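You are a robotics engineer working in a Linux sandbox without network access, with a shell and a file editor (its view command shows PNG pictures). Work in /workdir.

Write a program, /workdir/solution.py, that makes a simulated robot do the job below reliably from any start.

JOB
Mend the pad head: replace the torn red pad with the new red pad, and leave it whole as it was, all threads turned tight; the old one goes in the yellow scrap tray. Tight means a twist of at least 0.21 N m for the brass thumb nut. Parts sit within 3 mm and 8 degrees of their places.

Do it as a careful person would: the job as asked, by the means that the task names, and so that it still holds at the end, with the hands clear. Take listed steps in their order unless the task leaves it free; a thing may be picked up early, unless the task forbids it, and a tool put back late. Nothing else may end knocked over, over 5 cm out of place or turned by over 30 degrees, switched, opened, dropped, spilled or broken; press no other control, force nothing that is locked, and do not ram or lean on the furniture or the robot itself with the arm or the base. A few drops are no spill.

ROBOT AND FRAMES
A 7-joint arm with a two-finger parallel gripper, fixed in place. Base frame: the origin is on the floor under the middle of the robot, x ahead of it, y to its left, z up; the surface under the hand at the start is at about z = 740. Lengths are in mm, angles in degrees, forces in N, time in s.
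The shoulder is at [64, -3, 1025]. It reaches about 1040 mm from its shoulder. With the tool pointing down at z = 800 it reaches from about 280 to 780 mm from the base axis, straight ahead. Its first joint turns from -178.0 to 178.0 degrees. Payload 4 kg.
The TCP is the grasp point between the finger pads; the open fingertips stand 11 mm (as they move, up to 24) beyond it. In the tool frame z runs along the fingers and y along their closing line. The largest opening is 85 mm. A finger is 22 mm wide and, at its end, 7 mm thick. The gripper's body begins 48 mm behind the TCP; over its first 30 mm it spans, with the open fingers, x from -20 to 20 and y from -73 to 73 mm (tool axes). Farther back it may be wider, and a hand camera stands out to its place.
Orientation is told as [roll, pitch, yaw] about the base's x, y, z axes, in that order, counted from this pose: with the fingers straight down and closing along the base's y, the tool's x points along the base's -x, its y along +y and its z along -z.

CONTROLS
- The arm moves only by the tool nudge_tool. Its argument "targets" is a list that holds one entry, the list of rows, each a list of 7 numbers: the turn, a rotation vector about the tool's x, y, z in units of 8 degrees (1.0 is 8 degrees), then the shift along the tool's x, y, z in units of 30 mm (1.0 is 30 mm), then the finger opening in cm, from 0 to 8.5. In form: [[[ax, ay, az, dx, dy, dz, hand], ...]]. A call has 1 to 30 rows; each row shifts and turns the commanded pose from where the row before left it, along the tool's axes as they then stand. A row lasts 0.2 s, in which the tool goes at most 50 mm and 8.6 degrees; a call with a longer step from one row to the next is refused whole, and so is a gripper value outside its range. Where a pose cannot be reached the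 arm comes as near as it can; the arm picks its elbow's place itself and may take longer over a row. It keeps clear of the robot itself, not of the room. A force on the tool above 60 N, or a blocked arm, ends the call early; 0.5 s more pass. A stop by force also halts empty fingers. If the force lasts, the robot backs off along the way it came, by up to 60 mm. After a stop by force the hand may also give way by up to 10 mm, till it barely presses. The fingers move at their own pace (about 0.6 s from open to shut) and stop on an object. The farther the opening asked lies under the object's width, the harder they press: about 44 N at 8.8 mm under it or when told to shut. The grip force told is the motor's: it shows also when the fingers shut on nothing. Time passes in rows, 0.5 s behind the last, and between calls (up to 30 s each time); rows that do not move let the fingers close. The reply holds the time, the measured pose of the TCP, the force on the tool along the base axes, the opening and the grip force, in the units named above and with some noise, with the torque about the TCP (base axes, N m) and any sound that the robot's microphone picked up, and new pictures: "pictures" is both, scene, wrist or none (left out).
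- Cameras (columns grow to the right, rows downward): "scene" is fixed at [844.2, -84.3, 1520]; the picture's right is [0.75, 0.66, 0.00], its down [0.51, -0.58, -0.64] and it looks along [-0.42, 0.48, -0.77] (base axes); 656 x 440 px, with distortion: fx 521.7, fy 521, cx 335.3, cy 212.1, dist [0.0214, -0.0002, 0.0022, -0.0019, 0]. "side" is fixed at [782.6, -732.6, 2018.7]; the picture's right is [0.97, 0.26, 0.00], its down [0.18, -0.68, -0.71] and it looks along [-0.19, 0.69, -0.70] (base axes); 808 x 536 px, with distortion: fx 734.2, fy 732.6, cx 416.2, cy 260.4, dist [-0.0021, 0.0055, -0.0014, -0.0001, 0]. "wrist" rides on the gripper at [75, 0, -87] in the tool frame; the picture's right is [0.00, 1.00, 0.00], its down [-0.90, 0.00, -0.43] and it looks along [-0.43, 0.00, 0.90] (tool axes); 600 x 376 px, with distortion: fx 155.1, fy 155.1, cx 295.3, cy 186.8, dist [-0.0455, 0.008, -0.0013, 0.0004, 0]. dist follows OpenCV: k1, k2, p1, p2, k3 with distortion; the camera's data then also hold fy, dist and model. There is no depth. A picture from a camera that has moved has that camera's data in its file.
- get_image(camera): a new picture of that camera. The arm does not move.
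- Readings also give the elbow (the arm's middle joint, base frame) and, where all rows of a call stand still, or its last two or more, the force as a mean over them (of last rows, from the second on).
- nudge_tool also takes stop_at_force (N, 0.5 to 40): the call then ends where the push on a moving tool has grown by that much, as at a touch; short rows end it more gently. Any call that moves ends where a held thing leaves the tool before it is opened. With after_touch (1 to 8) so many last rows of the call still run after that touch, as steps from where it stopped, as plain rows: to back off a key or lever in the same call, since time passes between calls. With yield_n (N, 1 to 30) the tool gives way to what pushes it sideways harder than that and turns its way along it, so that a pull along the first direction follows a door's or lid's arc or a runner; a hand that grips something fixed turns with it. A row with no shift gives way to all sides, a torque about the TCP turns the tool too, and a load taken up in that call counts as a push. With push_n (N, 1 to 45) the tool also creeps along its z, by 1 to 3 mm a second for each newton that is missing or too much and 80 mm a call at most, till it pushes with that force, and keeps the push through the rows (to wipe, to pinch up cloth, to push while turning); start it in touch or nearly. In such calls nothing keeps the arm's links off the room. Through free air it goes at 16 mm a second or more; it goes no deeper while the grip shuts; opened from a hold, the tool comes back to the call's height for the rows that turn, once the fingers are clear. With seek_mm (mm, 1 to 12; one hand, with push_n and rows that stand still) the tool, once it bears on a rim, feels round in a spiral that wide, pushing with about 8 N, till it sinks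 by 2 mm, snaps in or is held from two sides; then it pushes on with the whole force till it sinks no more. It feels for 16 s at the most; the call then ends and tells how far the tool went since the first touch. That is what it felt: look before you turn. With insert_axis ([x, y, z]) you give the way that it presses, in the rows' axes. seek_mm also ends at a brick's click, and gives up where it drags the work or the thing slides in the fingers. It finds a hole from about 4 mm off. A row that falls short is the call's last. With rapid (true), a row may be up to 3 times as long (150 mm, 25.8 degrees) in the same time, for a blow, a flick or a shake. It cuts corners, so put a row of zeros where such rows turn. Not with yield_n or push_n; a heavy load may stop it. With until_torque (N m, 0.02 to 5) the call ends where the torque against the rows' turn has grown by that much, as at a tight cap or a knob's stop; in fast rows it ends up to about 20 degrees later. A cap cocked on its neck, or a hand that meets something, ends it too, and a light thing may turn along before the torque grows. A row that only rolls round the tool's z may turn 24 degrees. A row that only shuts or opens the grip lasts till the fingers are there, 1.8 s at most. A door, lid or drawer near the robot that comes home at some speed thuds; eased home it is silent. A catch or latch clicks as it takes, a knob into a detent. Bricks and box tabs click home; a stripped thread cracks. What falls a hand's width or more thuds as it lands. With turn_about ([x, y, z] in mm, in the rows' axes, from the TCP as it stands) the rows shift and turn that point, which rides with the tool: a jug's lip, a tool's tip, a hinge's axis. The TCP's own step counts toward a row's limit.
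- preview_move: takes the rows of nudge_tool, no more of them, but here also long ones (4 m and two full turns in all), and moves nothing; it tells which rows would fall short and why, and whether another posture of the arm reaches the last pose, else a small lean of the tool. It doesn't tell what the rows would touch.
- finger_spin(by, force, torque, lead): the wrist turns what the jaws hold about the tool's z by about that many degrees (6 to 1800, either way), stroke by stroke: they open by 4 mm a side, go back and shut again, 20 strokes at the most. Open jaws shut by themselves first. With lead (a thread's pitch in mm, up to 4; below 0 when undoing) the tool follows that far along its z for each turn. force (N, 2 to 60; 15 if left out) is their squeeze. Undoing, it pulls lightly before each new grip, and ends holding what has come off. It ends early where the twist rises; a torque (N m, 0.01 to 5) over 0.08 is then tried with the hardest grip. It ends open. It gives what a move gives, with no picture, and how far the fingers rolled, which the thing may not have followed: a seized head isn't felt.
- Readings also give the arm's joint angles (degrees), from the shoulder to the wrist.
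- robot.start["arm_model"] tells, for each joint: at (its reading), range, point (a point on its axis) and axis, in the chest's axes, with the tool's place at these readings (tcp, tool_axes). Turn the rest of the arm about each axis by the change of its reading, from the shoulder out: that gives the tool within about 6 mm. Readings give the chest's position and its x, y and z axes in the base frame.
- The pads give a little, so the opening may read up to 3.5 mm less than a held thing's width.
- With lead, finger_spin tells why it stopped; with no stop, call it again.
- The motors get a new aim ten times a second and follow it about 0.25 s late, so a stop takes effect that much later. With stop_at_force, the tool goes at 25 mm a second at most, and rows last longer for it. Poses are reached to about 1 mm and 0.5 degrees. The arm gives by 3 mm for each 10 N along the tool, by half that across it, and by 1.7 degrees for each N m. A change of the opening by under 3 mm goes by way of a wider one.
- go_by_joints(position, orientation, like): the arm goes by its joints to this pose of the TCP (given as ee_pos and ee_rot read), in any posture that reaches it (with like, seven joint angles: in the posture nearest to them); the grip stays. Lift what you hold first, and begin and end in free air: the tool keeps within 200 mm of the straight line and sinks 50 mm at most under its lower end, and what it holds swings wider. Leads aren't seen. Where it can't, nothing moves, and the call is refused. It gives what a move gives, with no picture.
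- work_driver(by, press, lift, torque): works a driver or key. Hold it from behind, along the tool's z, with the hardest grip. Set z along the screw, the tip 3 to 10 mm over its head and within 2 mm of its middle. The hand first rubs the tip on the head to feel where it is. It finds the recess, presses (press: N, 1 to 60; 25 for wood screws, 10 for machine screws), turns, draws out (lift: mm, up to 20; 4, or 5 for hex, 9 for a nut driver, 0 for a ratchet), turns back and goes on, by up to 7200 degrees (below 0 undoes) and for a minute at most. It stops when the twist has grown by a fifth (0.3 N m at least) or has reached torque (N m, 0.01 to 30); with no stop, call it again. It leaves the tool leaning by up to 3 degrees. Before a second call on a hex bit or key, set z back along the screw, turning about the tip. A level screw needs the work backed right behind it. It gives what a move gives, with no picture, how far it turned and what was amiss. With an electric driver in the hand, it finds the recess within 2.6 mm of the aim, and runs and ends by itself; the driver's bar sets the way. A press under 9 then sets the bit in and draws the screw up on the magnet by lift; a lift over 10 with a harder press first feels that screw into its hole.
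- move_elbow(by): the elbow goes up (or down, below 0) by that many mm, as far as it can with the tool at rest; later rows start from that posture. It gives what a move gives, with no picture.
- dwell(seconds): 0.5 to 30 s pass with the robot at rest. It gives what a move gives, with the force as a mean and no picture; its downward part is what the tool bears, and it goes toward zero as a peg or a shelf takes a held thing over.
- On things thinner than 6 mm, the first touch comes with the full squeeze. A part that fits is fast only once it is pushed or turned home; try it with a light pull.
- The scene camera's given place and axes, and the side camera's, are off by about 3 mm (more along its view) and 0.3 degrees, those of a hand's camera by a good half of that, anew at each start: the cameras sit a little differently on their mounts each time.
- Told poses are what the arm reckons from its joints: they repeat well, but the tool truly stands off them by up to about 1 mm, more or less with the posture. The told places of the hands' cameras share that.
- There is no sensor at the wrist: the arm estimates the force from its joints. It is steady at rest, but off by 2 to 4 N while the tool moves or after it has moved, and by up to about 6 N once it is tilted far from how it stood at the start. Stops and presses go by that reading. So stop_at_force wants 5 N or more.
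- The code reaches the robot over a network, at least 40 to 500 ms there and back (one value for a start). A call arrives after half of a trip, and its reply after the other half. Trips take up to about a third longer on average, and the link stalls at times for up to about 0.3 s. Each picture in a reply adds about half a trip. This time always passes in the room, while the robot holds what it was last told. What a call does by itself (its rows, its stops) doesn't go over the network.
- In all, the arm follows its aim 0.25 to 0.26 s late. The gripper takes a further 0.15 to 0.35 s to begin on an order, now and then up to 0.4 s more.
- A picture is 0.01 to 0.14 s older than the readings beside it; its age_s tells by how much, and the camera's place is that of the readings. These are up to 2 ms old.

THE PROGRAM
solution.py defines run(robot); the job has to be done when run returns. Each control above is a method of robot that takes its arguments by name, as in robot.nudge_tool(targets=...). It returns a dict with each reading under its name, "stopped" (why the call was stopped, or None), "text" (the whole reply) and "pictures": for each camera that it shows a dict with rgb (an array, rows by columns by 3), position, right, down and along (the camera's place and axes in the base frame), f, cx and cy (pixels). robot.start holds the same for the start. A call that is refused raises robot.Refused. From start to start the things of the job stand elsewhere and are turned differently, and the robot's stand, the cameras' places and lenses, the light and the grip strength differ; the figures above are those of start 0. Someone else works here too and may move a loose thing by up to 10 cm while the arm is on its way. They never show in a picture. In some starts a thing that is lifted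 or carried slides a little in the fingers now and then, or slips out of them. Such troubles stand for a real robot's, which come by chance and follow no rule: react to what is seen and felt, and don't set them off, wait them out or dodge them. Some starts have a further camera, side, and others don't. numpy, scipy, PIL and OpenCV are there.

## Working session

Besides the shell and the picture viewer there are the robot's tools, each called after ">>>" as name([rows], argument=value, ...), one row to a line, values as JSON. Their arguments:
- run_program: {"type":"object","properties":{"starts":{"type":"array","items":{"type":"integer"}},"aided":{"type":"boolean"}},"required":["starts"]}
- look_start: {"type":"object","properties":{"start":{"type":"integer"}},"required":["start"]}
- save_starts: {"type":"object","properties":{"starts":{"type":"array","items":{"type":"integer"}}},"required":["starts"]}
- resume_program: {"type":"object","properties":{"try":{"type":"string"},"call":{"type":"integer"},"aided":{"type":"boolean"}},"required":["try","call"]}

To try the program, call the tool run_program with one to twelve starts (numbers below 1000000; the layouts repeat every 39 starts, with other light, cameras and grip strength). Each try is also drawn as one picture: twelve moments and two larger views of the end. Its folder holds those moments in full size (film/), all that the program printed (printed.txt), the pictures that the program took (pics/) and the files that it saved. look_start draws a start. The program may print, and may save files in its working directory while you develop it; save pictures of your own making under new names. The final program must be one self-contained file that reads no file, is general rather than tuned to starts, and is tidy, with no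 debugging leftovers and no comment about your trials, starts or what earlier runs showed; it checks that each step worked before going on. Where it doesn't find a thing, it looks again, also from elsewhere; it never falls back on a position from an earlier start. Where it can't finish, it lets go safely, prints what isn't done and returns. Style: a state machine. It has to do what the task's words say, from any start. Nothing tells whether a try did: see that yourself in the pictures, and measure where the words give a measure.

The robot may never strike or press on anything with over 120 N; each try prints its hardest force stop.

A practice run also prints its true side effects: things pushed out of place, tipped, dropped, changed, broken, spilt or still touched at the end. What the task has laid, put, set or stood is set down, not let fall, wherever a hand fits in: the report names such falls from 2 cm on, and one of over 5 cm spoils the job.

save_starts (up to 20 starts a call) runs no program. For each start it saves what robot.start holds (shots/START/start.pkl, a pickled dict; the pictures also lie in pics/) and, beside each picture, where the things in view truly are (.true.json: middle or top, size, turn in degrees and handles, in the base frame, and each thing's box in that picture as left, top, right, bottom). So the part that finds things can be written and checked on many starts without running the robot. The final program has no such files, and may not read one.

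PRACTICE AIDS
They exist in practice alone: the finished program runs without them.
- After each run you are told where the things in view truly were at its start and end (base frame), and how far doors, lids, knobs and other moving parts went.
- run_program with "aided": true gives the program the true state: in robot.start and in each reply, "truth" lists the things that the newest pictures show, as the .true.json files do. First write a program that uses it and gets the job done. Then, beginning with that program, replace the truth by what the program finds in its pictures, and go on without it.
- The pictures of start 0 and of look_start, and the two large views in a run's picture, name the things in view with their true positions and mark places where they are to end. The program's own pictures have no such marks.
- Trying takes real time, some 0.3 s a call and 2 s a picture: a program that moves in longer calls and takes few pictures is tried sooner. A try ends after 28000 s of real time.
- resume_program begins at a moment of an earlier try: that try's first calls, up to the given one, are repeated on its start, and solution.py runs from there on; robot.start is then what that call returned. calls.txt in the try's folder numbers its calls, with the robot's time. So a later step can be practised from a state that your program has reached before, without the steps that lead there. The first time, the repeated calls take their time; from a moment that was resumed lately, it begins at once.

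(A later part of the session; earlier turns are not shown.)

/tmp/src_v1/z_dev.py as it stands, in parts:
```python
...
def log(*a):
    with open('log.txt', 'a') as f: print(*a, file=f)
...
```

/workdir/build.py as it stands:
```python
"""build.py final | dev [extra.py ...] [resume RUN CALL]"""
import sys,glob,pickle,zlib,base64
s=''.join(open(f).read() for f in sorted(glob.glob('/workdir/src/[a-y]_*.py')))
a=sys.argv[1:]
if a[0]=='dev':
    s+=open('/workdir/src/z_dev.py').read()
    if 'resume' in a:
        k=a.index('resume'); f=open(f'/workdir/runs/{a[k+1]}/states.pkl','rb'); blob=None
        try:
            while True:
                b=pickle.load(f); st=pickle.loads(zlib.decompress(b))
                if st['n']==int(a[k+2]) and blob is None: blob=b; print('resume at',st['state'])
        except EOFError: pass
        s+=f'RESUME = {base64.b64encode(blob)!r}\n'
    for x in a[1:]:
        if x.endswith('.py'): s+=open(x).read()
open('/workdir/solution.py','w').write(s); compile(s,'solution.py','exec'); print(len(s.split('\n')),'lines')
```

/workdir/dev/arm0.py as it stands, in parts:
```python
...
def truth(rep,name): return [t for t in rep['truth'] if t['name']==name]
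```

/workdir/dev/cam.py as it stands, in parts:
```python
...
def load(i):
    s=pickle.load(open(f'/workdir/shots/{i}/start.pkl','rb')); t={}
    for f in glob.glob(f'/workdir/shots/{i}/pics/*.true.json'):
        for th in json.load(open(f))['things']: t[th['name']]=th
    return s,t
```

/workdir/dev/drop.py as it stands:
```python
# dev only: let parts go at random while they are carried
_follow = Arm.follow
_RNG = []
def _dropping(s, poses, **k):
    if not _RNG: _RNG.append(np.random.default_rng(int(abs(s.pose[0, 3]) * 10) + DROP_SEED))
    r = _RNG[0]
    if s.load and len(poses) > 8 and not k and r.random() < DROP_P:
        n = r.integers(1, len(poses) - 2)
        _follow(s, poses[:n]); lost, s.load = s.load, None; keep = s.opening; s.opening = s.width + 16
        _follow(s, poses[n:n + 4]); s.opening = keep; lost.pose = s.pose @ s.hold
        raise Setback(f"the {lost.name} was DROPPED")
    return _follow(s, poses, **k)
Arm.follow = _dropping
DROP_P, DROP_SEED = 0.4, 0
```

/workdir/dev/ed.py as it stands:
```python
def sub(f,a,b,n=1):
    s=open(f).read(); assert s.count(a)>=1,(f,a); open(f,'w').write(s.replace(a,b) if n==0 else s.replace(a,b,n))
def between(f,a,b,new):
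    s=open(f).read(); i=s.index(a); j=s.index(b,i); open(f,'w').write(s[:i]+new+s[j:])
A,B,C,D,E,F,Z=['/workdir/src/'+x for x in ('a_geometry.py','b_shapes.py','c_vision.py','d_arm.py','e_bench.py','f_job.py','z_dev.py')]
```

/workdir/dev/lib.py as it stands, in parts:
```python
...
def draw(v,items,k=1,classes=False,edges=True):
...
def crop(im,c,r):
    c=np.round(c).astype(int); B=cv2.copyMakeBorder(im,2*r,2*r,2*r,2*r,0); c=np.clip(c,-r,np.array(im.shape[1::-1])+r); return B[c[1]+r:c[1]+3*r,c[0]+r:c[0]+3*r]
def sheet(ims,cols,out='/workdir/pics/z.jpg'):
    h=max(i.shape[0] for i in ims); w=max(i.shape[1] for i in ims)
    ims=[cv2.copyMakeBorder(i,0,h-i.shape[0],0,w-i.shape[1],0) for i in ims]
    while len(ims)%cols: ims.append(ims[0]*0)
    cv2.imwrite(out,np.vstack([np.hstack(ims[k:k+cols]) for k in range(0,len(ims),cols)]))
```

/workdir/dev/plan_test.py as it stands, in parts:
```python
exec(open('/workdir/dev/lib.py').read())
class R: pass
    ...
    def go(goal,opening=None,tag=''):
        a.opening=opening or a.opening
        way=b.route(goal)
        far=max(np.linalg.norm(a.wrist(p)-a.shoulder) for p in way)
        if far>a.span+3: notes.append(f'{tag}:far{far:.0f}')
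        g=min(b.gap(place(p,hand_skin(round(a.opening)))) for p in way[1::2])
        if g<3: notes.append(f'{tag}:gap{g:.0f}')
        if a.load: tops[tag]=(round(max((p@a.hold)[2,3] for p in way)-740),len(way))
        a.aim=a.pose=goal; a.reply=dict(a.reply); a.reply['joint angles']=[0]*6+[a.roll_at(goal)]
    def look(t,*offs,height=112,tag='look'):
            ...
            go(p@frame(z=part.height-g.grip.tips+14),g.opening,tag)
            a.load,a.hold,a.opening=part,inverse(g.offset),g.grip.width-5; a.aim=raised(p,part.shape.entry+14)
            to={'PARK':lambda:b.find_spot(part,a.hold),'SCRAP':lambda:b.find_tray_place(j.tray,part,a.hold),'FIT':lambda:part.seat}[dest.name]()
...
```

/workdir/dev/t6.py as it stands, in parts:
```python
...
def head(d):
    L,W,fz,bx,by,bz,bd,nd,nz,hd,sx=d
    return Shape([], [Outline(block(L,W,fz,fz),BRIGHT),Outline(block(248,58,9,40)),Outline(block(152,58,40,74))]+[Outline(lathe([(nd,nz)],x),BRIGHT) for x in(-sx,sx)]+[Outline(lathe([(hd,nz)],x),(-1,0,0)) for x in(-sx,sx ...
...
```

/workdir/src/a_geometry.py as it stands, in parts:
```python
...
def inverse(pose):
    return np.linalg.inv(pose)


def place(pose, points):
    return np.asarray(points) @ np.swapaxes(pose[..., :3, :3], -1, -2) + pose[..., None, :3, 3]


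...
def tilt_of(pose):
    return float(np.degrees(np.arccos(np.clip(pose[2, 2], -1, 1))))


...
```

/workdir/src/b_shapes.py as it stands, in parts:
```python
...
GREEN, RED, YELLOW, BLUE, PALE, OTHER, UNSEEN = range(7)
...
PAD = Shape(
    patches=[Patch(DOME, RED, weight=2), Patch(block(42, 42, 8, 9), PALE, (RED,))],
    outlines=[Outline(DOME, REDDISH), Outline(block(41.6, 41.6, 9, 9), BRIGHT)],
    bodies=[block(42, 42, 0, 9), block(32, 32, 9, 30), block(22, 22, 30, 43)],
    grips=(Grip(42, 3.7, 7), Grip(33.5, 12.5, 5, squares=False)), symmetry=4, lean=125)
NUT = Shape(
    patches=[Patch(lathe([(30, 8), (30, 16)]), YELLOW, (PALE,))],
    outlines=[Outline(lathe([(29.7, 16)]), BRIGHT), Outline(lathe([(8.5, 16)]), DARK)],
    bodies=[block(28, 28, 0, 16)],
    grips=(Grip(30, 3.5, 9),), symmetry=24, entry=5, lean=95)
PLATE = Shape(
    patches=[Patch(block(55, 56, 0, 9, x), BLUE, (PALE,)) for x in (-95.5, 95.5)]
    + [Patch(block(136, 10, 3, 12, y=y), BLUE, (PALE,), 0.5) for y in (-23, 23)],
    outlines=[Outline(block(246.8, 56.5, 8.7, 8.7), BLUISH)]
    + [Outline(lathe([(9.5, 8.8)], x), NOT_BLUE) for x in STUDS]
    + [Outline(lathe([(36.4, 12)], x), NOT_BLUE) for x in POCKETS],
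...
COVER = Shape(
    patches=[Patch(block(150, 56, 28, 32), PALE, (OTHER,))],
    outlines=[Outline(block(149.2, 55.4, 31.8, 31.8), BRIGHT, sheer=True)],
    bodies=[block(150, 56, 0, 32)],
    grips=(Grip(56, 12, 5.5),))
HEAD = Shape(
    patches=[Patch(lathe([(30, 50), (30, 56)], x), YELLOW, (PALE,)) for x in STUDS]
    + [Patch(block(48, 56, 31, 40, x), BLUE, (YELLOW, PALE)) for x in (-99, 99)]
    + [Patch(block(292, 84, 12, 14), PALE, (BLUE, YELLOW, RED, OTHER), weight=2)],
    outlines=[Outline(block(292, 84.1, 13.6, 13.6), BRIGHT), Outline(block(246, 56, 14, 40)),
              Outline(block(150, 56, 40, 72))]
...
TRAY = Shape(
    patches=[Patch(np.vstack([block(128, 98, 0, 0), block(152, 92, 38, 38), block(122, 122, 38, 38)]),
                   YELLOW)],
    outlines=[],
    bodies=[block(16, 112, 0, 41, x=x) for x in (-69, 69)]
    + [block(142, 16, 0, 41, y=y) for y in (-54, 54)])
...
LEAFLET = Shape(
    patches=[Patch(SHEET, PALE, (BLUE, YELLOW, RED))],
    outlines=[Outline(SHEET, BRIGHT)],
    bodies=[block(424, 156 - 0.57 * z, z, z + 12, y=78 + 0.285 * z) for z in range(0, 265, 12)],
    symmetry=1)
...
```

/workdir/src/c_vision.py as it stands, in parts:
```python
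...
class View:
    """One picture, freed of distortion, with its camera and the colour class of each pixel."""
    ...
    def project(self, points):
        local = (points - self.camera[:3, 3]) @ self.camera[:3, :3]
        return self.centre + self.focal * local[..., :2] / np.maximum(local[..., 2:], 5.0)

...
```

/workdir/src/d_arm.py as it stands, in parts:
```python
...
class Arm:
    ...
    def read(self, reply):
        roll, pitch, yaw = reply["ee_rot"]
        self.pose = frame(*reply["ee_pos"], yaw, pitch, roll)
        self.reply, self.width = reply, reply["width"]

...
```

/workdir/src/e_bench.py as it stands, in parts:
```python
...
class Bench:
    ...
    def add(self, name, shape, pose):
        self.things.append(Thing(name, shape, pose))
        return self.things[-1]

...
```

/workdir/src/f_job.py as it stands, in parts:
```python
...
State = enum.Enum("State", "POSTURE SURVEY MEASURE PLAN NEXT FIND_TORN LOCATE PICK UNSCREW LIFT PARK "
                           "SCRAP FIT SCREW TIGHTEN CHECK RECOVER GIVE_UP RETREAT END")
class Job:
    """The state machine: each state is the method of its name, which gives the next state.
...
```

```bash
cd /workdir; sed -i 's/a.aim=raised(p,part.shape.entry+14)/a.aim=raised(p,part.shape.entry+14); a.width=g.grip.width/' dev/plan_test.py; (python3 dev/plan_test.py $(seq 0 2 38) > /tmp/a.txt 2>&1 &  python3 dev/plan_test.py $(seq 1 2 37) > /tmp/b.txt 2>&1; wait); cat /tmp/a.txt /tmp/b.txt | sort -n | sed 's# [a-z]*[PSF][0-9]*/[0-9]*##g' | grep -v '\[\]'; python3 build.py dev dev/drop.py
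```

```text
3 ['padF:tilt10'] 7s
4 ['padS:lean5'] 5s
8 ['padS:lean10'] 4s
9 ['padS:lean5', 'np(10, 0, -80):63', 'np(115, 0):104', 'np(0, 0):73', 'padF:tilt10'] 5s
13 ['padS:lean5'] 4s
14 ['padF:tilt10'] 3s
20 ['np(10, 0, -80):63', 'np(0, 0):73', 'padF:tilt10'] 4s
21 ['padS:lean5', 'np(0, 0):52', 'padF:tilt10'] 4s
22 ['padS:lean10', 'np(0, 0):52', 'padF:tilt10'] 4s
26 ['padS:lean10'] 3s
27 ['padS:lean5'] 4s
31 ['np(10, 0, -80):104', 'np(115, 0):63', 'np(0, 0):115', 'padF:tilt20'] 4s
32 ['padS:lean10'] 4s
33 ['np(10, 0, -80):73', 'np(0, 0):84', 'padF:tilt20'] 4s
1522 lines
```

>>> run_program(starts=[1,3,5,8,9,10,14,20,22,26,31,33], aided=true)

```text
start 1: the program ran to its end; ended at 1737 s after 646 calls; force stops 0; side effects: none; picture: runs/010_start1/film.png
truly, at the start (base frame, mm): blue printing pad middle [574.0, 430.0, 783.0], turned -45.0 degrees; new red pad middle [375.0, 461.0, 761.0], turned -174.0 degrees; white printing pad middle [642.0, 362.0, 783.0], turned -45.0 degrees; clamp plate middle [608.0, 396.0, 777.0], turned -45.0 degrees; dust cover middle [608.0, 396.0, 796.0], turned -45.0 degrees; brass thumb nut middle [534.0, 470.0, 788.0], turned -45.0 degrees; brass thumb nut middle [682.0, 322.0, 788.0], turned -45.0 degrees; torn red pad middle [608.0, 396.0, 783.0], turned -45.0 degrees; yellow scrap tray top [733.0, 168.0, 744.0], turned -11.0 degrees; scrap tray middle [733.0, 168.0, 760.0], turned -11.0 degrees; pad head middle [608.0, 396.0, 771.0], turned -45.0 degrees
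truly, at the end (base frame, mm): blue printing pad middle [574.0, 430.0, 783.0], turned -45.0 degrees; new red pad middle [608.0, 396.0, 783.0], turned 134.0 degrees; white printing pad middle [642.0, 362.0, 783.0], turned -45.0 degrees; clamp plate middle [607.0, 397.0, 777.0], turned -45.0 degrees; dust cover middle [607.0, 396.0, 796.0], turned -45.0 degrees; brass thumb nut middle [533.0, 470.0, 788.0], turned -12.0 degrees; brass thumb nut middle [682.0, 322.0, 788.0], turned 38.0 degrees; torn red pad middle [734.0, 167.0, 765.0], turned 30.0 degrees; yellow scrap tray top [733.0, 168.0, 744.0], turned -11.0 degrees; pad head middle [608.0, 396.0, 771.0], turned -45.0 degrees; scrap tray middle [733.0, 168.0, 760.0], turned -11.0 degrees
Done: the new pad is in, both nuts are tight, the cover is on, the torn pad is in the tray.
SCRAP#164 SCRAP#187 SCRAP#210 FIT#263 FIT#306 PARK#327 FIT#348 FIT#442

start 3: the program ran to its end; ended at 465 s after 192 calls; force stops 0; side effects: none; picture: runs/010_start3/film.png
truly, at the start (base frame, mm): blue printing pad middle [468.0, 465.0, 783.0], turned -45.0 degrees; new red pad middle [324.0, 672.0, 761.0], turned 96.0 degrees; white printing pad middle [536.0, 398.0, 783.0], turned -45.0 degrees; clamp plate middle [502.0, 432.0, 777.0], turned -45.0 degrees; dust cover middle [502.0, 432.0, 796.0], turned -45.0 degrees; brass thumb nut middle [428.0, 506.0, 788.0], turned -45.0 degrees; brass thumb nut middle [576.0, 357.0, 788.0], turned -45.0 degrees; torn red pad middle [502.0, 432.0, 783.0], turned -45.0 degrees; yellow scrap tray top [674.0, 226.0, 744.0], turned -51.0 degrees; scrap tray middle [674.0, 226.0, 760.0], turned -51.0 degrees; pad head middle [502.0, 432.0, 771.0], turned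 -45.0 degrees; leaflet middle [696.0, 620.0, 873.0], turned -36.0 degrees
truly, at the end (base frame, mm): blue printing pad middle [468.0, 466.0, 783.0], turned -45.0 degrees; new red pad middle [324.0, 672.0, 761.0], turned 96.0 degrees; white printing pad middle [536.0, 398.0, 783.0], turned -45.0 degrees; clamp plate middle [502.0, 432.0, 777.0], turned -45.0 degrees; dust cover middle [241.0, 495.0, 756.0], turned -45.0 degrees; brass thumb nut middle [494.0, 555.0, 748.0], turned -86.0 degrees; brass thumb nut middle [576.0, 358.0, 788.0], turned -45.0 degrees; torn red pad middle [502.0, 432.0, 783.0], turned -45.0 degrees; yellow scrap tray top [674.0, 226.0, 744.0], turned -51.0 degrees; pad head middle [502.0, 432.0, 771.0], turned -45.0 degrees; scrap tray middle [674.0, 226.0, 760.0], turned -51.0 degrees; leaflet middle [696.0, 620.0, 873.0], turned -36.0 degrees
Stopped, because the hand finds no room to take the thumb nut. Not done: thumb nut not taken off; thumb nut not taken off; clamp plate not taken off; torn pad not put in the tray; new pad not fitted; clamp plate not fitted; thumb nut not fitted; thumb nut not fitted; dust cover not fitted
PARK#80 PICK#90 PICK#100 PICK#110 PICK#120 PICK#130 PICK#140 PICK#150 PICK#160 PICK#170 PICK#180 PICK#190

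start 5: the program ran to its end; ended at 729 s after 288 calls; force stops 0; side effects: none; picture: runs/010_start5/film.png
truly, at the start (base frame, mm): blue printing pad middle [433.0, 359.0, 783.0], turned -45.0 degrees; new red pad middle [283.0, 378.0, 761.0], turned 98.0 degrees; white printing pad middle [501.0, 292.0, 783.0], turned -45.0 degrees; clamp plate middle [467.0, 325.0, 777.0], turned -45.0 degrees; dust cover middle [467.0, 325.0, 796.0], turned -45.0 degrees; brass thumb nut middle [392.0, 400.0, 788.0], turned -45.0 degrees; brass thumb nut middle [541.0, 251.0, 788.0], turned -45.0 degrees; torn red pad middle [467.0, 325.0, 783.0], turned -45.0 degrees; yellow scrap tray top [658.0, 80.0, 744.0], turned -35.0 degrees; pad head middle [467.0, 325.0, 771.0], turned -45.0 degrees
truly, at the end (base frame, mm): blue printing pad middle [433.0, 359.0, 783.0], turned -45.0 degrees; new red pad middle [283.0, 378.0, 761.0], turned 98.0 degrees; white printing pad middle [501.0, 291.0, 783.0], turned -45.0 degrees; clamp plate middle [467.0, 325.0, 777.0], turned -45.0 degrees; dust cover middle [163.0, 403.0, 756.0], turned -45.0 degrees; brass thumb nut middle [248.0, 303.0, 748.0], turned 18.0 degrees; brass thumb nut middle [541.0, 251.0, 796.0], turned 85.0 degrees; torn red pad middle [467.0, 325.0, 783.0], turned -45.0 degrees; yellow scrap tray top [658.0, 80.0, 744.0], turned -35.0 degrees; pad head middle [467.0, 325.0, 771.0], turned -45.0 degrees; leaflet middle [592.0, 485.0, 873.0], turned -36.0 degrees; scrap tray middle [658.0, 80.0, 760.0], turned -35.0 degrees
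Stopped, because the thumb nut isn't seen. Not done: thumb nut not taken off; clamp plate not taken off; torn pad not put in the tray; new pad not fitted; clamp plate not fitted; thumb nut not fitted; thumb nut not fitted; dust cover not fitted
PARK#117 LOCATE#156 LOCATE#194 LOCATE#240 LOCATE#286

start 8: the program ran to its end; ended at 865 s after 346 calls; force stops 0; side effects: none; picture: runs/010_start8/film.png
truly, at the start (base frame, mm): blue printing pad middle [539.0, 465.0, 783.0], turned -45.0 degrees; new red pad middle [454.0, 402.0, 761.0], turned 100.0 degrees; white printing pad middle [607.0, 398.0, 783.0], turned -45.0 degrees; clamp plate middle [573.0, 432.0, 777.0], turned -45.0 degrees; dust cover middle [573.0, 432.0, 796.0], turned -45.0 degrees; brass thumb nut middle [498.0, 506.0, 788.0], turned -45.0 degrees; brass thumb nut middle [647.0, 357.0, 788.0], turned -45.0 degrees; torn red pad middle [573.0, 432.0, 783.0], turned -45.0 degrees; yellow scrap tray top [777.0, 228.0, 744.0], turned -59.0 degrees; pad head middle [573.0, 432.0, 771.0], turned -45.0 degrees
truly, at the end (base frame, mm): blue printing pad middle [539.0, 466.0, 783.0], turned -45.0 degrees; new red pad middle [525.0, 351.0, 761.0], turned 78.0 degrees; white printing pad middle [607.0, 398.0, 783.0], turned -45.0 degrees; clamp plate middle [260.0, 657.0, 746.0], turned -135.0 degrees; dust cover middle [340.0, 482.0, 756.0], turned -45.0 degrees; brass thumb nut middle [389.0, 361.0, 748.0], turned 130.0 degrees; brass thumb nut middle [686.0, 135.0, 748.0], turned 139.0 degrees; torn red pad middle [699.0, 301.0, 757.0], turned 86.0 degrees; yellow scrap tray top [777.0, 228.0, 744.0], turned -59.0 degrees; pad head middle [573.0, 432.0,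 771.0], turned -45.0 degrees; scrap tray middle [777.0, 228.0, 760.0], turned -59.0 degrees; leaflet middle [753.0, 595.0, 873.0], turned -63.0 degrees
Stopped, because the hand finds no room to take the torn pad. Not done: torn pad not put in the tray; new pad not fitted; clamp plate not fitted; thumb nut not fitted; thumb nut not fitted; dust cover not fitted
PARK#79 PARK#139 SCRAP#220 PICK#244 PICK#254 PICK#264 PICK#274 PICK#284 PICK#294 PICK#304 PICK#314 PICK#324 PICK#334 PICK#344

start 9: the program ran to its end; ended at 868 s after 326 calls; force stops 0; side effects: none; picture: runs/010_start9/film.png
truly, at the start (base frame, mm): blue printing pad middle [539.0, 465.0, 783.0], turned -45.0 degrees; new red pad middle [682.0, 455.0, 761.0], turned -125.0 degrees; white printing pad middle [607.0, 398.0, 783.0], turned -45.0 degrees; clamp plate middle [573.0, 432.0, 777.0], turned -45.0 degrees; dust cover middle [573.0, 432.0, 796.0], turned -45.0 degrees; brass thumb nut middle [498.0, 506.0, 788.0], turned -45.0 degrees; brass thumb nut middle [647.0, 357.0, 788.0], turned -45.0 degrees; torn red pad middle [573.0, 432.0, 783.0], turned -45.0 degrees; yellow scrap tray top [748.0, 251.0, 744.0], turned -67.0 degrees
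truly, at the end (base frame, mm): blue printing pad middle [539.0, 466.0, 783.0], turned -45.0 degrees; new red pad middle [682.0, 455.0, 761.0], turned -125.0 degrees; white printing pad middle [606.0, 398.0, 783.0], turned -45.0 degrees; clamp plate middle [573.0, 432.0, 777.0], turned -45.0 degrees; dust cover middle [318.0, 502.0, 756.0], turned -45.0 degrees; brass thumb nut middle [381.0, 353.0, 748.0], turned 18.0 degrees; brass thumb nut middle [647.0, 358.0, 796.0], turned 80.0 degrees; torn red pad middle [573.0, 432.0, 783.0], turned -45.0 degrees; yellow scrap tray top [748.0, 251.0, 744.0], turned -67.0 degrees; pad head middle [572.0, 432.0, 771.0], turned -45.0 degrees; scrap tray middle [748.0, 251.0, 760.0], turned -67.0 degrees
Stopped, because the thumb nut isn't seen. Not done: thumb nut not taken off; clamp plate not taken off; torn pad not put in the tray; new pad not fitted; clamp plate not fitted; thumb nut not fitted; thumb nut not fitted; dust cover not fitted
PARK#40 PARK#148 LOCATE#194 LOCATE#240 LOCATE#286 LOCATE#324

start 10: the program ran to its end; ended at 631 s after 253 calls; force stops 0; side effects: none; picture: runs/010_start10/film.png
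truly, at the start (base frame, mm): blue printing pad middle [539.0, 395.0, 783.0], turned -45.0 degrees; new red pad middle [430.0, 594.0, 761.0], turned -21.0 degrees; white printing pad middle [607.0, 327.0, 783.0], turned -45.0 degrees; clamp plate middle [573.0, 361.0, 777.0], turned -45.0 degrees; dust cover middle [573.0, 361.0, 796.0], turned -45.0 degrees; brass thumb nut middle [498.0, 435.0, 788.0], turned -45.0 degrees; brass thumb nut middle [647.0, 287.0, 788.0], turned -45.0 degrees; torn red pad middle [573.0, 361.0, 783.0], turned -45.0 degrees; yellow scrap tray top [704.0, 91.0, 744.0], turned -26.0 degrees; scrap tray middle [704.0, 91.0, 760.0], turned -26.0 degrees
truly, at the end (base frame, mm): blue printing pad middle [538.0, 395.0, 783.0], turned -45.0 degrees; new red pad middle [430.0, 594.0, 761.0], turned -21.0 degrees; white printing pad middle [606.0, 327.0, 783.0], turned -45.0 degrees; clamp plate middle [572.0, 361.0, 777.0], turned -45.0 degrees; dust cover middle [319.0, 432.0, 756.0], turned -45.0 degrees; brass thumb nut middle [396.0, 269.0, 748.0], turned 31.0 degrees; brass thumb nut middle [703.0, 237.0, 748.0], turned -5.0 degrees; torn red pad middle [572.0, 361.0, 783.0], turned -45.0 degrees; yellow scrap tray top [704.0, 91.0, 744.0], turned -26.0 degrees; pad head middle [572.0, 361.0, 771.0], turned -45.0 degrees; scrap tray middle [704.0, 91.0, 760.0], turned -26.0 degrees; leaflet middle [725.0, 511.0, 873.0], turned -47.0 degrees
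Stopped, because the hand finds no room to take the thumb nut. Not done: thumb nut not taken off; clamp plate not taken off; torn pad not put in the tray; new pad not fitted; clamp plate not fitted; thumb nut not fitted; thumb nut not fitted; dust cover not fitted
PARK#42 PARK#141 PICK#151 PICK#161 PICK#171 PICK#181 PICK#191 PICK#201 PICK#211 PICK#221 PICK#231 PICK#241 PICK#251

start 14: the program ran to its end; ended at 862 s after 302 calls; force stops 0; side effects: none; picture: runs/010_start14/film.png
truly, at the start (base frame, mm): blue printing pad middle [327.0, 536.0, 783.0], turned -45.0 degrees; new red pad middle [354.0, 670.0, 761.0], turned -91.0 degrees; white printing pad middle [395.0, 468.0, 783.0], turned -45.0 degrees; clamp plate middle [361.0, 502.0, 777.0], turned -45.0 degrees; dust cover middle [361.0, 502.0, 796.0], turned -45.0 degrees; brass thumb nut middle [286.0, 576.0, 788.0], turned -45.0 degrees; brass thumb nut middle [435.0, 428.0, 788.0], turned -45.0 degrees; torn red pad middle [361.0, 502.0, 783.0], turned -45.0 degrees; yellow scrap tray top [622.0, 362.0, 744.0], turned -60.0 degrees; pad head middle [361.0, 502.0, 771.0], turned -45.0 degrees
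truly, at the end (base frame, mm): blue printing pad middle [327.0, 536.0, 783.0], turned -45.0 degrees; new red pad middle [354.0, 670.0, 761.0], turned -91.0 degrees; white printing pad middle [395.0, 468.0, 783.0], turned -45.0 degrees; clamp plate middle [361.0, 502.0, 777.0], turned -45.0 degrees; dust cover middle [453.0, 579.0, 756.0], turned -45.0 degrees; brass thumb nut middle [156.0, 536.0, 748.0], turned 2.0 degrees; brass thumb nut middle [435.0, 427.0, 796.0], turned 75.0 degrees; torn red pad middle [361.0, 502.0, 783.0], turned -45.0 degrees; yellow scrap tray top [622.0, 362.0, 744.0], turned -60.0 degrees; pad head middle [361.0, 502.0, 771.0], turned -45.0 degrees; scrap tray middle [622.0, 362.0, 760.0], turned -60.0 degrees
Stopped, because the thumb nut isn't seen. Not done: thumb nut not taken off; clamp plate not taken off; torn pad not put in the tray; new pad not fitted; clamp plate not fitted; thumb nut not fitted; thumb nut not fitted; dust cover not fitted
PARK#116 LOCATE#162 LOCATE#208 LOCATE#254 LOCATE#300

start 20: the program ran to its end; ended at 593 s after 242 calls; force stops 0; side effects: none; picture: runs/010_start20/film.png
truly, at the start (base frame, mm): blue printing pad middle [468.0, 536.0, 783.0], turned -45.0 degrees; new red pad middle [403.0, 693.0, 761.0], turned -100.0 degrees; white printing pad middle [536.0, 468.0, 783.0], turned -45.0 degrees; clamp plate middle [502.0, 502.0, 777.0], turned -45.0 degrees; dust cover middle [502.0, 502.0, 796.0], turned -45.0 degrees; brass thumb nut middle [428.0, 576.0, 788.0], turned -45.0 degrees; brass thumb nut middle [576.0, 428.0, 788.0], turned -45.0 degrees; torn red pad middle [502.0, 502.0, 783.0], turned -45.0 degrees; yellow scrap tray top [695.0, 267.0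, 744.0], turned -56.0 degrees; pad head middle [502.0, 502.0, 771.0], turned -45.0 degrees; scrap tray middle [695.0, 267.0, 760.0], turned -56.0 degrees
truly, at the end (base frame, mm): blue printing pad middle [468.0, 536.0, 783.0], turned -45.0 degrees; new red pad middle [403.0, 693.0, 761.0], turned -100.0 degrees; white printing pad middle [536.0, 468.0, 783.0], turned -45.0 degrees; clamp plate middle [502.0, 502.0, 777.0], turned -45.0 degrees; dust cover middle [248.0, 572.0, 756.0], turned -45.0 degrees; brass thumb nut middle [332.0, 402.0, 748.0], turned 21.0 degrees; brass thumb nut middle [576.0, 428.0, 788.0], turned -45.0 degrees; torn red pad middle [502.0, 502.0, 783.0], turned -45.0 degrees; yellow scrap tray top [695.0, 267.0, 744.0], turned -56.0 degrees; pad head middle [502.0, 502.0, 771.0], turned -45.0 degrees; scrap tray middle [695.0, 267.0, 760.0], turned -56.0 degrees
Stopped, because the thumb nut isn't seen. Not done: thumb nut not taken off; thumb nut not taken off; clamp plate not taken off; torn pad not put in the tray; new pad not fitted; clamp plate not fitted; thumb nut not fitted; thumb nut not fitted; dust cover not fitted
PARK#80 LOCATE#118 LOCATE#156 LOCATE#202 LOCATE#240

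start 22: the program ran to its end; ended at 801 s after 319 calls; force stops 0; side effects: none; picture: runs/010_start22/film.png
truly, at the start (base frame, mm): blue printing pad middle [503.0, 430.0, 783.0], turned -45.0 degrees; new red pad middle [434.0, 656.0, 761.0], turned -159.0 degrees; white printing pad middle [571.0, 362.0, 783.0], turned -45.0 degrees; clamp plate middle [537.0, 396.0, 777.0], turned -45.0 degrees; dust cover middle [537.0, 396.0, 796.0], turned -45.0 degrees; brass thumb nut middle [463.0, 470.0, 788.0], turned -45.0 degrees; brass thumb nut middle [612.0, 322.0, 788.0], turned -45.0 degrees; torn red pad middle [537.0, 396.0, 783.0], turned -45.0 degrees; yellow scrap tray top [789.0, 221.0, 744.0], turned -22.0 degrees; pad head middle [537.0, 396.0, 771.0], turned -45.0 degrees
truly, at the end (base frame, mm): blue printing pad middle [504.0, 430.0, 783.0], turned -45.0 degrees; new red pad middle [434.0, 656.0, 761.0], turned -159.0 degrees; white printing pad middle [572.0, 362.0, 783.0], turned -45.0 degrees; clamp plate middle [538.0, 396.0, 777.0], turned -45.0 degrees; dust cover middle [630.0, 162.0, 756.0], turned -45.0 degrees; brass thumb nut middle [524.0, 537.0, 748.0], turned 16.0 degrees; brass thumb nut middle [657.0, 273.0, 748.0], turned 10.0 degrees; torn red pad middle [538.0, 396.0, 783.0], turned -45.0 degrees; yellow scrap tray top [789.0, 221.0, 744.0], turned -22.0 degrees; pad head middle [538.0, 396.0, 771.0], turned -45.0 degrees; scrap tray middle [789.0, 221.0, 760.0], turned -22.0 degrees
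Stopped, because the hand finds no room to take the thumb nut. Not done: thumb nut not taken off; clamp plate not taken off; torn pad not put in the tray; new pad not fitted; clamp plate not fitted; thumb nut not fitted; thumb nut not fitted; dust cover not fitted
PARK#40 PARK#62 PARK#84 PARK#146 PARK#207 PICK#217 PICK#227 PICK#237 PICK#247 PICK#257 PICK#267 PICK#277 PICK#287 PICK#297 PICK#307 PICK#317

start 26: the program ran to its end; ended at 709 s after 275 calls; force stops 0; side effects: none; picture: runs/010_start26/film.png
truly, at the start (base frame, mm): blue printing pad middle [433.0, 572.0, 783.0], turned -45.0 degrees; new red pad middle [249.0, 675.0, 761.0], turned -90.0 degrees; white printing pad middle [500.0, 504.0, 783.0], turned -45.0 degrees; clamp plate middle [466.0, 538.0, 777.0], turned -45.0 degrees; dust cover middle [466.0, 538.0, 796.0], turned -45.0 degrees; brass thumb nut middle [392.0, 612.0, 788.0], turned -45.0 degrees; brass thumb nut middle [541.0, 463.0, 788.0], turned -45.0 degrees; torn red pad middle [466.0, 538.0, 783.0], turned -45.0 degrees; yellow scrap tray top [711.0, 447.0, 744.0], turned -36.0 degrees
truly, at the end (base frame, mm): blue printing pad middle [432.0, 572.0, 783.0], turned -45.0 degrees; new red pad middle [249.0, 675.0, 761.0], turned -90.0 degrees; white printing pad middle [500.0, 504.0, 783.0], turned -45.0 degrees; clamp plate middle [423.0, 494.0, 754.0], turned -45.0 degrees; dust cover middle [559.0, 304.0, 756.0], turned -45.0 degrees; brass thumb nut middle [261.0, 573.0, 748.0], turned 12.0 degrees; brass thumb nut middle [595.0, 397.0, 748.0], turned -59.0 degrees; torn red pad middle [466.0, 538.0, 783.0], turned -45.0 degrees; yellow scrap tray top [711.0, 447.0, 744.0], turned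 -36.0 degrees; pad head middle [466.0, 538.0, 771.0], turned -45.0 degrees; leaflet middle [516.0, 796.0, 873.0], turned -27.0 degrees; scrap tray middle [711.0, 447.0, 760.0], turned -36.0 degrees
Stopped, because the hand finds no room to take the clamp plate. Not done: clamp plate not taken off; torn pad not put in the tray; new pad not fitted; clamp plate not fitted; thumb nut not fitted; thumb nut not fitted; dust cover not fitted
PARK#39 PARK#155 PICK#173 PICK#183 PICK#193 PICK#203 PICK#213 PICK#223 PICK#233 PICK#243 PICK#253 PICK#263 PICK#273

start 31: the program ran to its end; ended at 1101 s after 517 calls; force stops 0; side effects: none; picture: runs/010_start31/film.png
truly, at the start (base frame, mm): blue printing pad middle [503.0, 501.0, 783.0], turned -45.0 degrees; new red pad middle [327.0, 761.0, 761.0], turned -171.0 degrees; white printing pad middle [571.0, 433.0, 783.0], turned -45.0 degrees; clamp plate middle [537.0, 467.0, 777.0], turned -45.0 degrees; dust cover middle [537.0, 467.0, 796.0], turned -45.0 degrees; brass thumb nut middle [463.0, 541.0, 788.0], turned -45.0 degrees; brass thumb nut middle [612.0, 392.0, 788.0], turned -45.0 degrees; torn red pad middle [537.0, 467.0, 783.0], turned -45.0 degrees; yellow scrap tray top [669.0, 272.0, 744.0], turned -55.0 degrees
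truly, at the end (base frame, mm): blue printing pad middle [503.0, 500.0, 783.0], turned -45.0 degrees; new red pad middle [537.0, 466.0, 783.0], turned -136.0 degrees; white printing pad middle [571.0, 433.0, 783.0], turned -45.0 degrees; clamp plate middle [537.0, 466.0, 777.0], turned -45.0 degrees; dust cover middle [276.0, 545.0, 756.0], turned -45.0 degrees; brass thumb nut middle [234.0, 686.0, 748.0], turned 18.0 degrees; brass thumb nut middle [556.0, 341.0, 748.0], turned -139.0 degrees; torn red pad middle [667.0, 273.0, 765.0], turned -45.0 degrees; yellow scrap tray top [669.0, 272.0, 744.0], turned -55.0 degrees; pad head middle [537.0, 467.0, 771.0], turned -45.0 degrees; scrap tray middle [669.0, 272.0, 760.0], turned -55.0 degrees; leaflet middle [711.0, 665.0, 873.0], turned -30.0 degrees
Stopped, because the hand finds no room to take the thumb nut. Not done: thumb nut not fitted; thumb nut not fitted; dust cover not fitted
PARK#120 FIT#246 FIT#340 FIT#361 PICK#381 FIT#416 FIT#437 PICK#455 PICK#465 PICK#475 PICK#485 PICK#495 PICK#505 PICK#515

start 33: the program ran to its end; ended at 1515 s after 574 calls; force stops 0; side effects: none; picture: runs/010_start33/film.png
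truly, at the start (base frame, mm): blue printing pad middle [433.0, 572.0, 783.0], turned -45.0 degrees; new red pad middle [334.0, 730.0, 761.0], turned 172.0 degrees; white printing pad middle [500.0, 504.0, 783.0], turned -45.0 degrees; clamp plate middle [466.0, 538.0, 777.0], turned -45.0 degrees; dust cover middle [466.0, 538.0, 796.0], turned -45.0 degrees; brass thumb nut middle [392.0, 612.0, 788.0], turned -45.0 degrees; brass thumb nut middle [541.0, 463.0, 788.0], turned -45.0 degrees; torn red pad middle [466.0, 538.0, 783.0], turned -45.0 degrees; yellow scrap tray top [547.0, 294.0, 744.0], turned -53.0 degrees; scrap tray middle [547.0, 294.0, 760.0], turned -53.0 degrees; pad head middle [466.0, 538.0, 771.0], turned -45.0 degrees
truly, at the end (base frame, mm): blue printing pad middle [433.0, 572.0, 783.0], turned -45.0 degrees; new red pad middle [467.0, 538.0, 783.0], turned -135.0 degrees; white printing pad middle [501.0, 504.0, 783.0], turned -45.0 degrees; clamp plate middle [426.0, 505.0, 759.0], turned -45.0 degrees; dust cover middle [657.0, 374.0, 756.0], turned -45.0 degrees; brass thumb nut middle [254.0, 581.0, 748.0], turned 131.0 degrees; brass thumb nut middle [686.0, 247.0, 748.0], turned 30.0 degrees; torn red pad middle [549.0, 292.0, 765.0], turned 90.0 degrees; yellow scrap tray top [547.0, 294.0, 744.0], turned -53.0 degrees; pad head middle [466.0, 538.0, 771.0], turned -45.0 degrees; scrap tray middle [547.0, 294.0, 760.0], turned -53.0 degrees; leaflet middle [705.0, 659.0, 873.0], turned -26.0 degrees
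Stopped, because the hand finds no room to take the clamp plate. Not done: clamp plate not fitted; thumb nut not fitted; thumb nut not fitted; dust cover not fitted
PARK#80 PICK#90 PICK#114 LOCATE#160 PARK#253 SCRAP#303 SCRAP#326 PARK#380 FIT#454 PICK#472 PICK#482 PICK#492 PICK#502 PICK#512 PICK#522 PICK#532 PICK#542 PICK#552 PICK#562 PICK#572
```

```bash
cd /workdir
cat > dev/pins.py <<'E'
exec(open('/workdir/dev/lib.py').read())
import zlib
SH=dict(PAD=PAD,NUT=NUT,PLATE=PLATE,COVER=COVER,HEAD=HEAD,TRAY=TRAY,LEAFLET=LEAFLET)
NAMES={'thumb nut':'brass thumb nut','torn pad':'torn red pad','new pad':'new red pad','clamp plate':'clamp plate','dust cover':'dust cover'}
class R: pass
def case(f,views=True):
    d=pickle.loads(zlib.decompress(open(f,'rb').read())); s=d['state']; i=int(f.split('start')[1].split('/')[0])
    r=R(); r.start=load(i%39)[0]; r.Refused=KeyError; j=Job(r); b=j.bench
    j.arm.reply=dict(j.arm.reply); j.arm.reply['joint angles']=[0]*6+[90]
    for t in s['things']:
        th=b.add(t['name'],SH[t['shape'][1]],t['pose']); th.seat,th.spot=t['seat'],t['spot']
    b.table,b.room,b.head=s['bench']['table'],s['bench']['room'],b.things[0]; j.tray=b.things[1]
    part=b.things[s['job']['moves'][1][0][1][0][1]]; j.moves=[(part,State[s['job']['moves'][1][0][1][1][1]])]
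    V=[]
    for p in d['views'] if views else []:
        v=View(p['picture'],p['gains']); v.camera=p['camera']; v.hidden=p['hidden']; v.classes[v.hidden>0]=UNSEEN; V.append(v)
    T=[t for t in d['truth'] if t['name']==NAMES[part.name]]
    if part.shape is NUT:
        o=[t for t in b.things if t.shape is NUT and t is not part][0]; T=[t for t in T if np.linalg.norm(o.pose[:2,3]-t['centre'][:2])>12]
    c=R(); c.job,c.bench,c.part,c.views,c.near,c.truth,c.pose,c.support=j,b,part,V,d['near'],T[0] if T else None,d['pose'],d['support']
    c.tag=f.split('runs/')[1].replace('_start','/').replace('/pin','#')[:-4]
    return c
def err(c,pose):
    if not c.truth: return 999,0
    return np.linalg.norm(place(pose,[(0,0,c.part.height/2)])[0]-c.truth['centre']),tilt_of(pose)-c.truth['tilt']
def uvz(c): return place(inverse(c.bench.head.pose),[c.truth['centre']])[0].round().astype(int).tolist() if c.truth else None
def files(pat):
    out=[];last=None
    for f in sorted(glob.glob(f'/workdir/runs/{pat}/pin*.pkl')):
        c=case(f,False); k=(c.tag.split('#')[0],c.part.name,str(c.truth and c.truth['centre']),round(np.linalg.norm((c.near-c.pose)[:2,3])/90))
        if k!=last: out.append(f)
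        last=k
    return out
E
cat > /tmp/t.py <<'E'
exec(open('/workdir/dev/pins.py').read())
F=files('010_*'); pickle.dump(F,open('/workdir/dev/cases.pkl','wb'))
for f in F:
    c=case(f,False); e=err(c,c.pose)
    print(c.tag[4:],c.part.name[-5:],uvz(c),'tilt',c.truth and c.truth['tilt'],f'sup {c.support:.2f} err {e[0]:.0f} {e[1]:.0f}')
E
python3 /tmp/t.py | paste - - | column -t -s$'\t' | cut -c1-150
```

```text
bash: column: command not found
```

```bash
cd /workdir; python3 /tmp/t.py | grep -v "tilt 0 sup \(1.00\|0.9.\) err [012] " ; python3 /tmp/t.py | wc -l
```

```text
1#0452 b nut [140, -150, 8] tilt 0 sup 0.00 err 1 0
10#0052 cover [-2, -120, 15] tilt 180 sup 0.99 err 1 -180
10#0151 b nut [179, 5, 7] tilt 180 sup 0.94 err 4 -179
14#0126 b nut [105, 1, 56] tilt 0 sup 0.00 err 1 1
14#0140 b nut [105, 1, 56] tilt 0 sup 0.00 err 1 3
14#0154 b nut [105, 1, 56] tilt 0 sup 0.44 err 307 74
14#0162 b nut [105, 1, 56] tilt 0 sup 0.41 err 307 75
14#0172 b nut [105, 1, 56] tilt 0 sup 0.00 err 1 1
14#0186 b nut [105, 1, 56] tilt 0 sup 0.00 err 2 3
14#0200 b nut [105, 1, 56] tilt 0 sup 0.32 err 315 96
14#0208 b nut [105, 1, 56] tilt 0 sup 0.35 err 314 100
14#0218 b nut [105, 1, 56] tilt 0 sup 0.00 err 1 1
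14#0254 b nut [105, 1, 56] tilt 0 sup 0.32 err 347 89
14#0264 b nut [105, 1, 56] tilt 0 sup 0.00 err 1 1
14#0300 b nut [105, 1, 56] tilt 0 sup 0.34 err 386 68
20#0090 b nut [-49, -190, 8] tilt 0 sup 0.00 err 1 0
20#0194 b nut [-49, -190, 8] tilt 0 sup 0.43 err 204 88
20#0212 b nut [-49, -190, 8] tilt 0 sup 0.00 err 1 0
22#0217 b nut [172, -3, 7] tilt 180 sup 0.95 err 4 -179
26#0165 plate [1, -61, 14] tilt 18 sup 1.00 err 1 -1
26#0173 plate [1, -61, 14] tilt 18 sup 0.99 err 1 -2
3#0090 b nut [-92, 81, 7] tilt 180 sup 0.93 err 4 -179
31#0391 b nut [28, -77, 8] tilt 0 sup 0.00 err 1 0
31#0447 b nut [102, -76, 8] tilt 180 sup 0.92 err 4 -179
31#0455 b nut [102, -76, 8] tilt 180 sup 0.89 err 4 -179
33#0090 b nut [-103, -18, 48] tilt 0 sup 0.95 err 16 178
33#0152 b nut [-103, -18, 48] tilt 0 sup 0.42 err 224 95
33#0160 b nut [-103, -18, 48] tilt 0 sup 0.43 err 183 66
33#0464 plate [-6, -51, 19] tilt 29 sup 0.86 err 1 -4
33#0472 plate [-6, -51, 19] tilt 29 sup 0.94 err 1 -3
5#0127 b nut [105, 0, 55] tilt 0 sup 0.00 err 1 1
5#0141 b nut [105, 0, 55] tilt 0 sup 0.00 err 1 3
5#0156 b nut [105, 0, 55] tilt 0 sup 0.00 err 654 82
5#0180 b nut [105, 0, 55] tilt 0 sup 0.00 err 1 1
5#0194 b nut [105, 0, 55] tilt 0 sup 0.43 err 303 85
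5#0204 b nut [105, 0, 55] tilt 0 sup 0.00 err 1 2
5#0218 b nut [105, 0, 55] tilt 0 sup 0.00 err 2 3
5#0232 b nut [105, 0, 55] tilt 0 sup 0.35 err 296 86
5#0240 b nut [105, 0, 55] tilt 0 sup 0.34 err 294 77
5#0250 b nut [105, 0, 55] tilt 0 sup 0.00 err 1 1
5#0286 b nut [105, 0, 55] tilt 0 sup 0.37 err 305 95
8#0149 b nut [115, -15, 51] tilt 18 sup 0.27 err 6 67
8#0163 b nut [115, -15, 51] tilt 18 sup 0.91 err 1 -2
8#0230 n pad [182, -3, 17] tilt 106 sup 0.00 err 4 -97
8#0244 n pad [182, -3, 17] tilt 106 sup 0.59 err 0 0
9#0050 cover [-28, -148, 15] tilt 180 sup 0.99 err 1 -180
9#0058 cover [-28, -148, 15] tilt 180 sup 0.97 err 1 -180
9#0158 b nut [105, 1, 55] tilt 0 sup 0.00 err 1 1
9#0194 b nut [105, 1, 55] tilt 0 sup 0.37 err 303 90
9#0204 b nut [105, 1, 55] tilt 0 sup 0.00 err 1 1
9#0240 b nut [105, 1, 55] tilt 0 sup 0.38 err 310 95
9#0250 b nut [105, 1, 55] tilt 0 sup 0.00 err 1 0
9#0324 b nut [105, 1, 55] tilt 0 sup 0.36 err 313 68
84
```

```bash
cd /workdir; cat >> dev/pins.py <<'E'
def path(tag,batch='010'):
    s,n=tag.split('#'); return f'/workdir/runs/{batch}_start{s}/pin{int(n):04d}.pkl'
def tiles(c,pose=None,size=125,mm=45,classes=False,which=None):
    out=[]
    for k,v in enumerate(c.views):
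        if which and k not in which: continue
        ctr=np.array(c.truth['centre']); d=((ctr-v.camera[:3,3])@v.camera[:3,2]); z=min(size/(155*mm/d),9)
        out.append(crop(draw(v,[] if pose is None else [(c.part.shape,pose)],z,classes),v.project(ctr)*z,size).copy())
    cv2.putText(out[0],c.tag,(3,14),0,.5,(0,255,255),1); return out
E
cat > /tmp/t.py <<'E'
exec(open('/workdir/dev/pins.py').read())
ims=[]
for t in ('10#151','31#447','14#126','20#90'): ims+=tiles(case(path(t)),mm=32,which=(0,1,2))
ims+=tiles(case(path('10#52')),mm=110,which=(0,1,2))
ims+=tiles(case(path('8#244')),mm=45,which=(0,1,2))
sheet(ims,6)
E
python3 /tmp/t.py
```

```text
(no output)
```

View /workdir/pics/z.jpg

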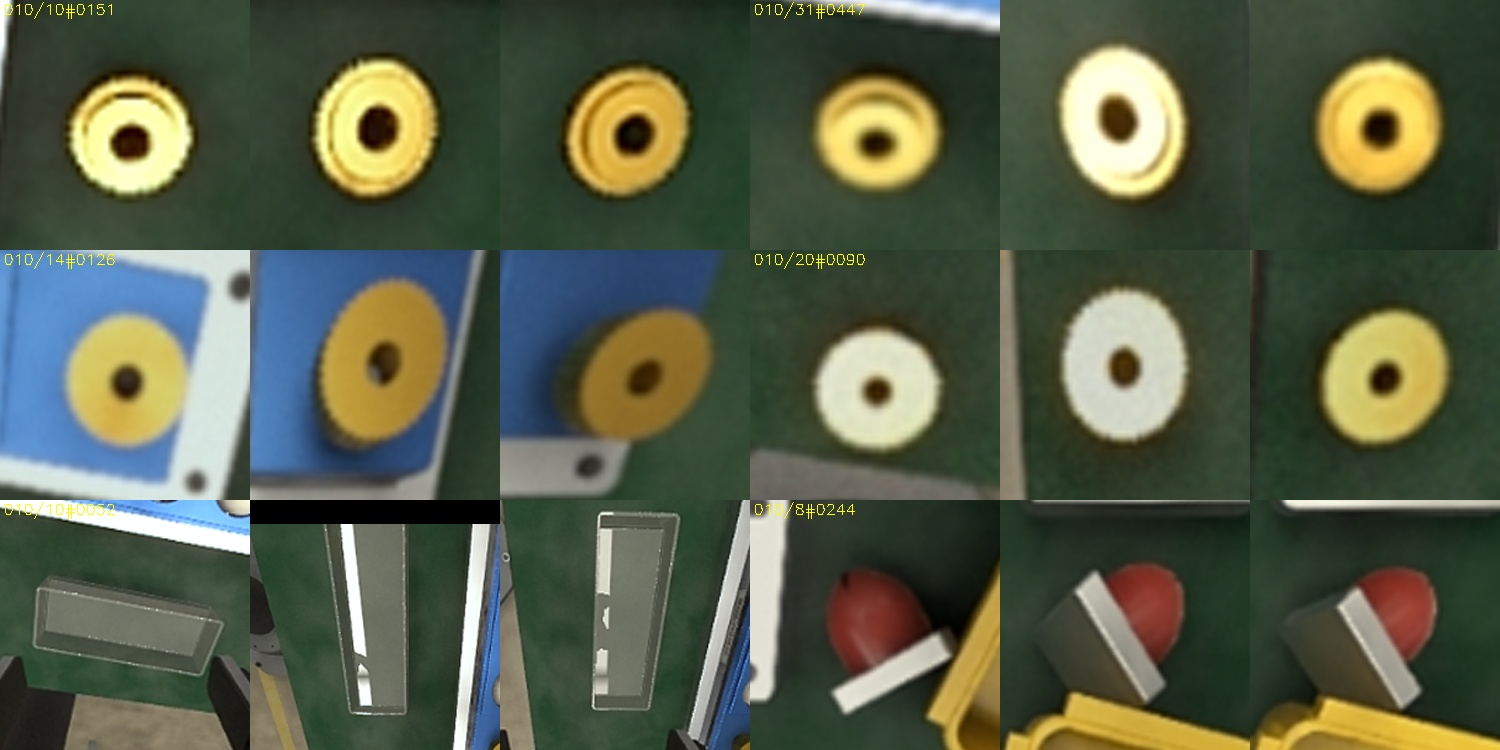

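```bash
cd /workdir; cat > dev/slips.py <<'E'
import re,glob,sys
import numpy as np
for f in sorted(sum((glob.glob(f'/workdir/runs/{p}_*/log.txt') for p in sys.argv[1:]),[])):
    lifts=0; out=[]; L=open(f).read().split('\n'); t=0;p=None;way=0
    for k,l in enumerate(L):
        m=re.match(r'  #(\d+) .* t([\d.]+) p\[(.*?)\]',l)
        if m:
            n=m[1]; t=float(m[2]); q=np.array(eval(m[3])); way+=0 if p is None else np.linalg.norm(q-p); p=q
        if l.startswith('== LIFT'): lifts+=1; t0=t; p0=p; way=0
        if 'slipped out' in l: out.append(f"L{lifts} {l.split()[4]}#{n} {t-t0:.0f}s up{p[2]-p0[2]:.0f} xy{np.linalg.norm((p-p0)[:2]):.0f}")
        if 'SLID' in l:
            v=np.array(l.split('[')[1].strip(' ]').split(),float)
            if np.abs(v[:3]).max()>2.5 or np.abs(v[3:]).max()>3.5: out.append(f"(slid {l.split()[2]}#{n} {v.round().astype(int).tolist()})".replace(', ',','))
    print(f.split('/')[3],lifts,'lifts:','; '.join(out))
E
python3 dev/slips.py 009 010
```

```text
009_start0 15 lifts: L4 plate#150 3s up31 xy0; (slid plate#167 [0,-1,-1,-4,0,0]); L7 pad#220 6s up83 xy242; (slid pad#237 [-1,0,-2,1,8,1]); L11 nut#314 2s up19 xy1
009_start1 0 lifts: 
009_start12 12 lifts: L1 cover#39 6s up97 xy19; L5 plate#235 8s up24 xy110
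010_start1 20 lifts: (slid pad#234 [-2,0,-2,0,9,-1])
010_start10 4 lifts: 
010_start14 3 lifts: 
010_start20 2 lifts: 
010_start22 7 lifts: 
010_start26 5 lifts: L1 cover#39 9s up8 xy251
010_start3 2 lifts: 
010_start31 14 lifts: 
010_start33 13 lifts: (slid cover#40 [0,0,-3,0,0,0]); (slid pad#350 [-2,0,3,0,0,1])
010_start5 3 lifts: 
010_start8 7 lifts: 
010_start9 4 lifts: 
```

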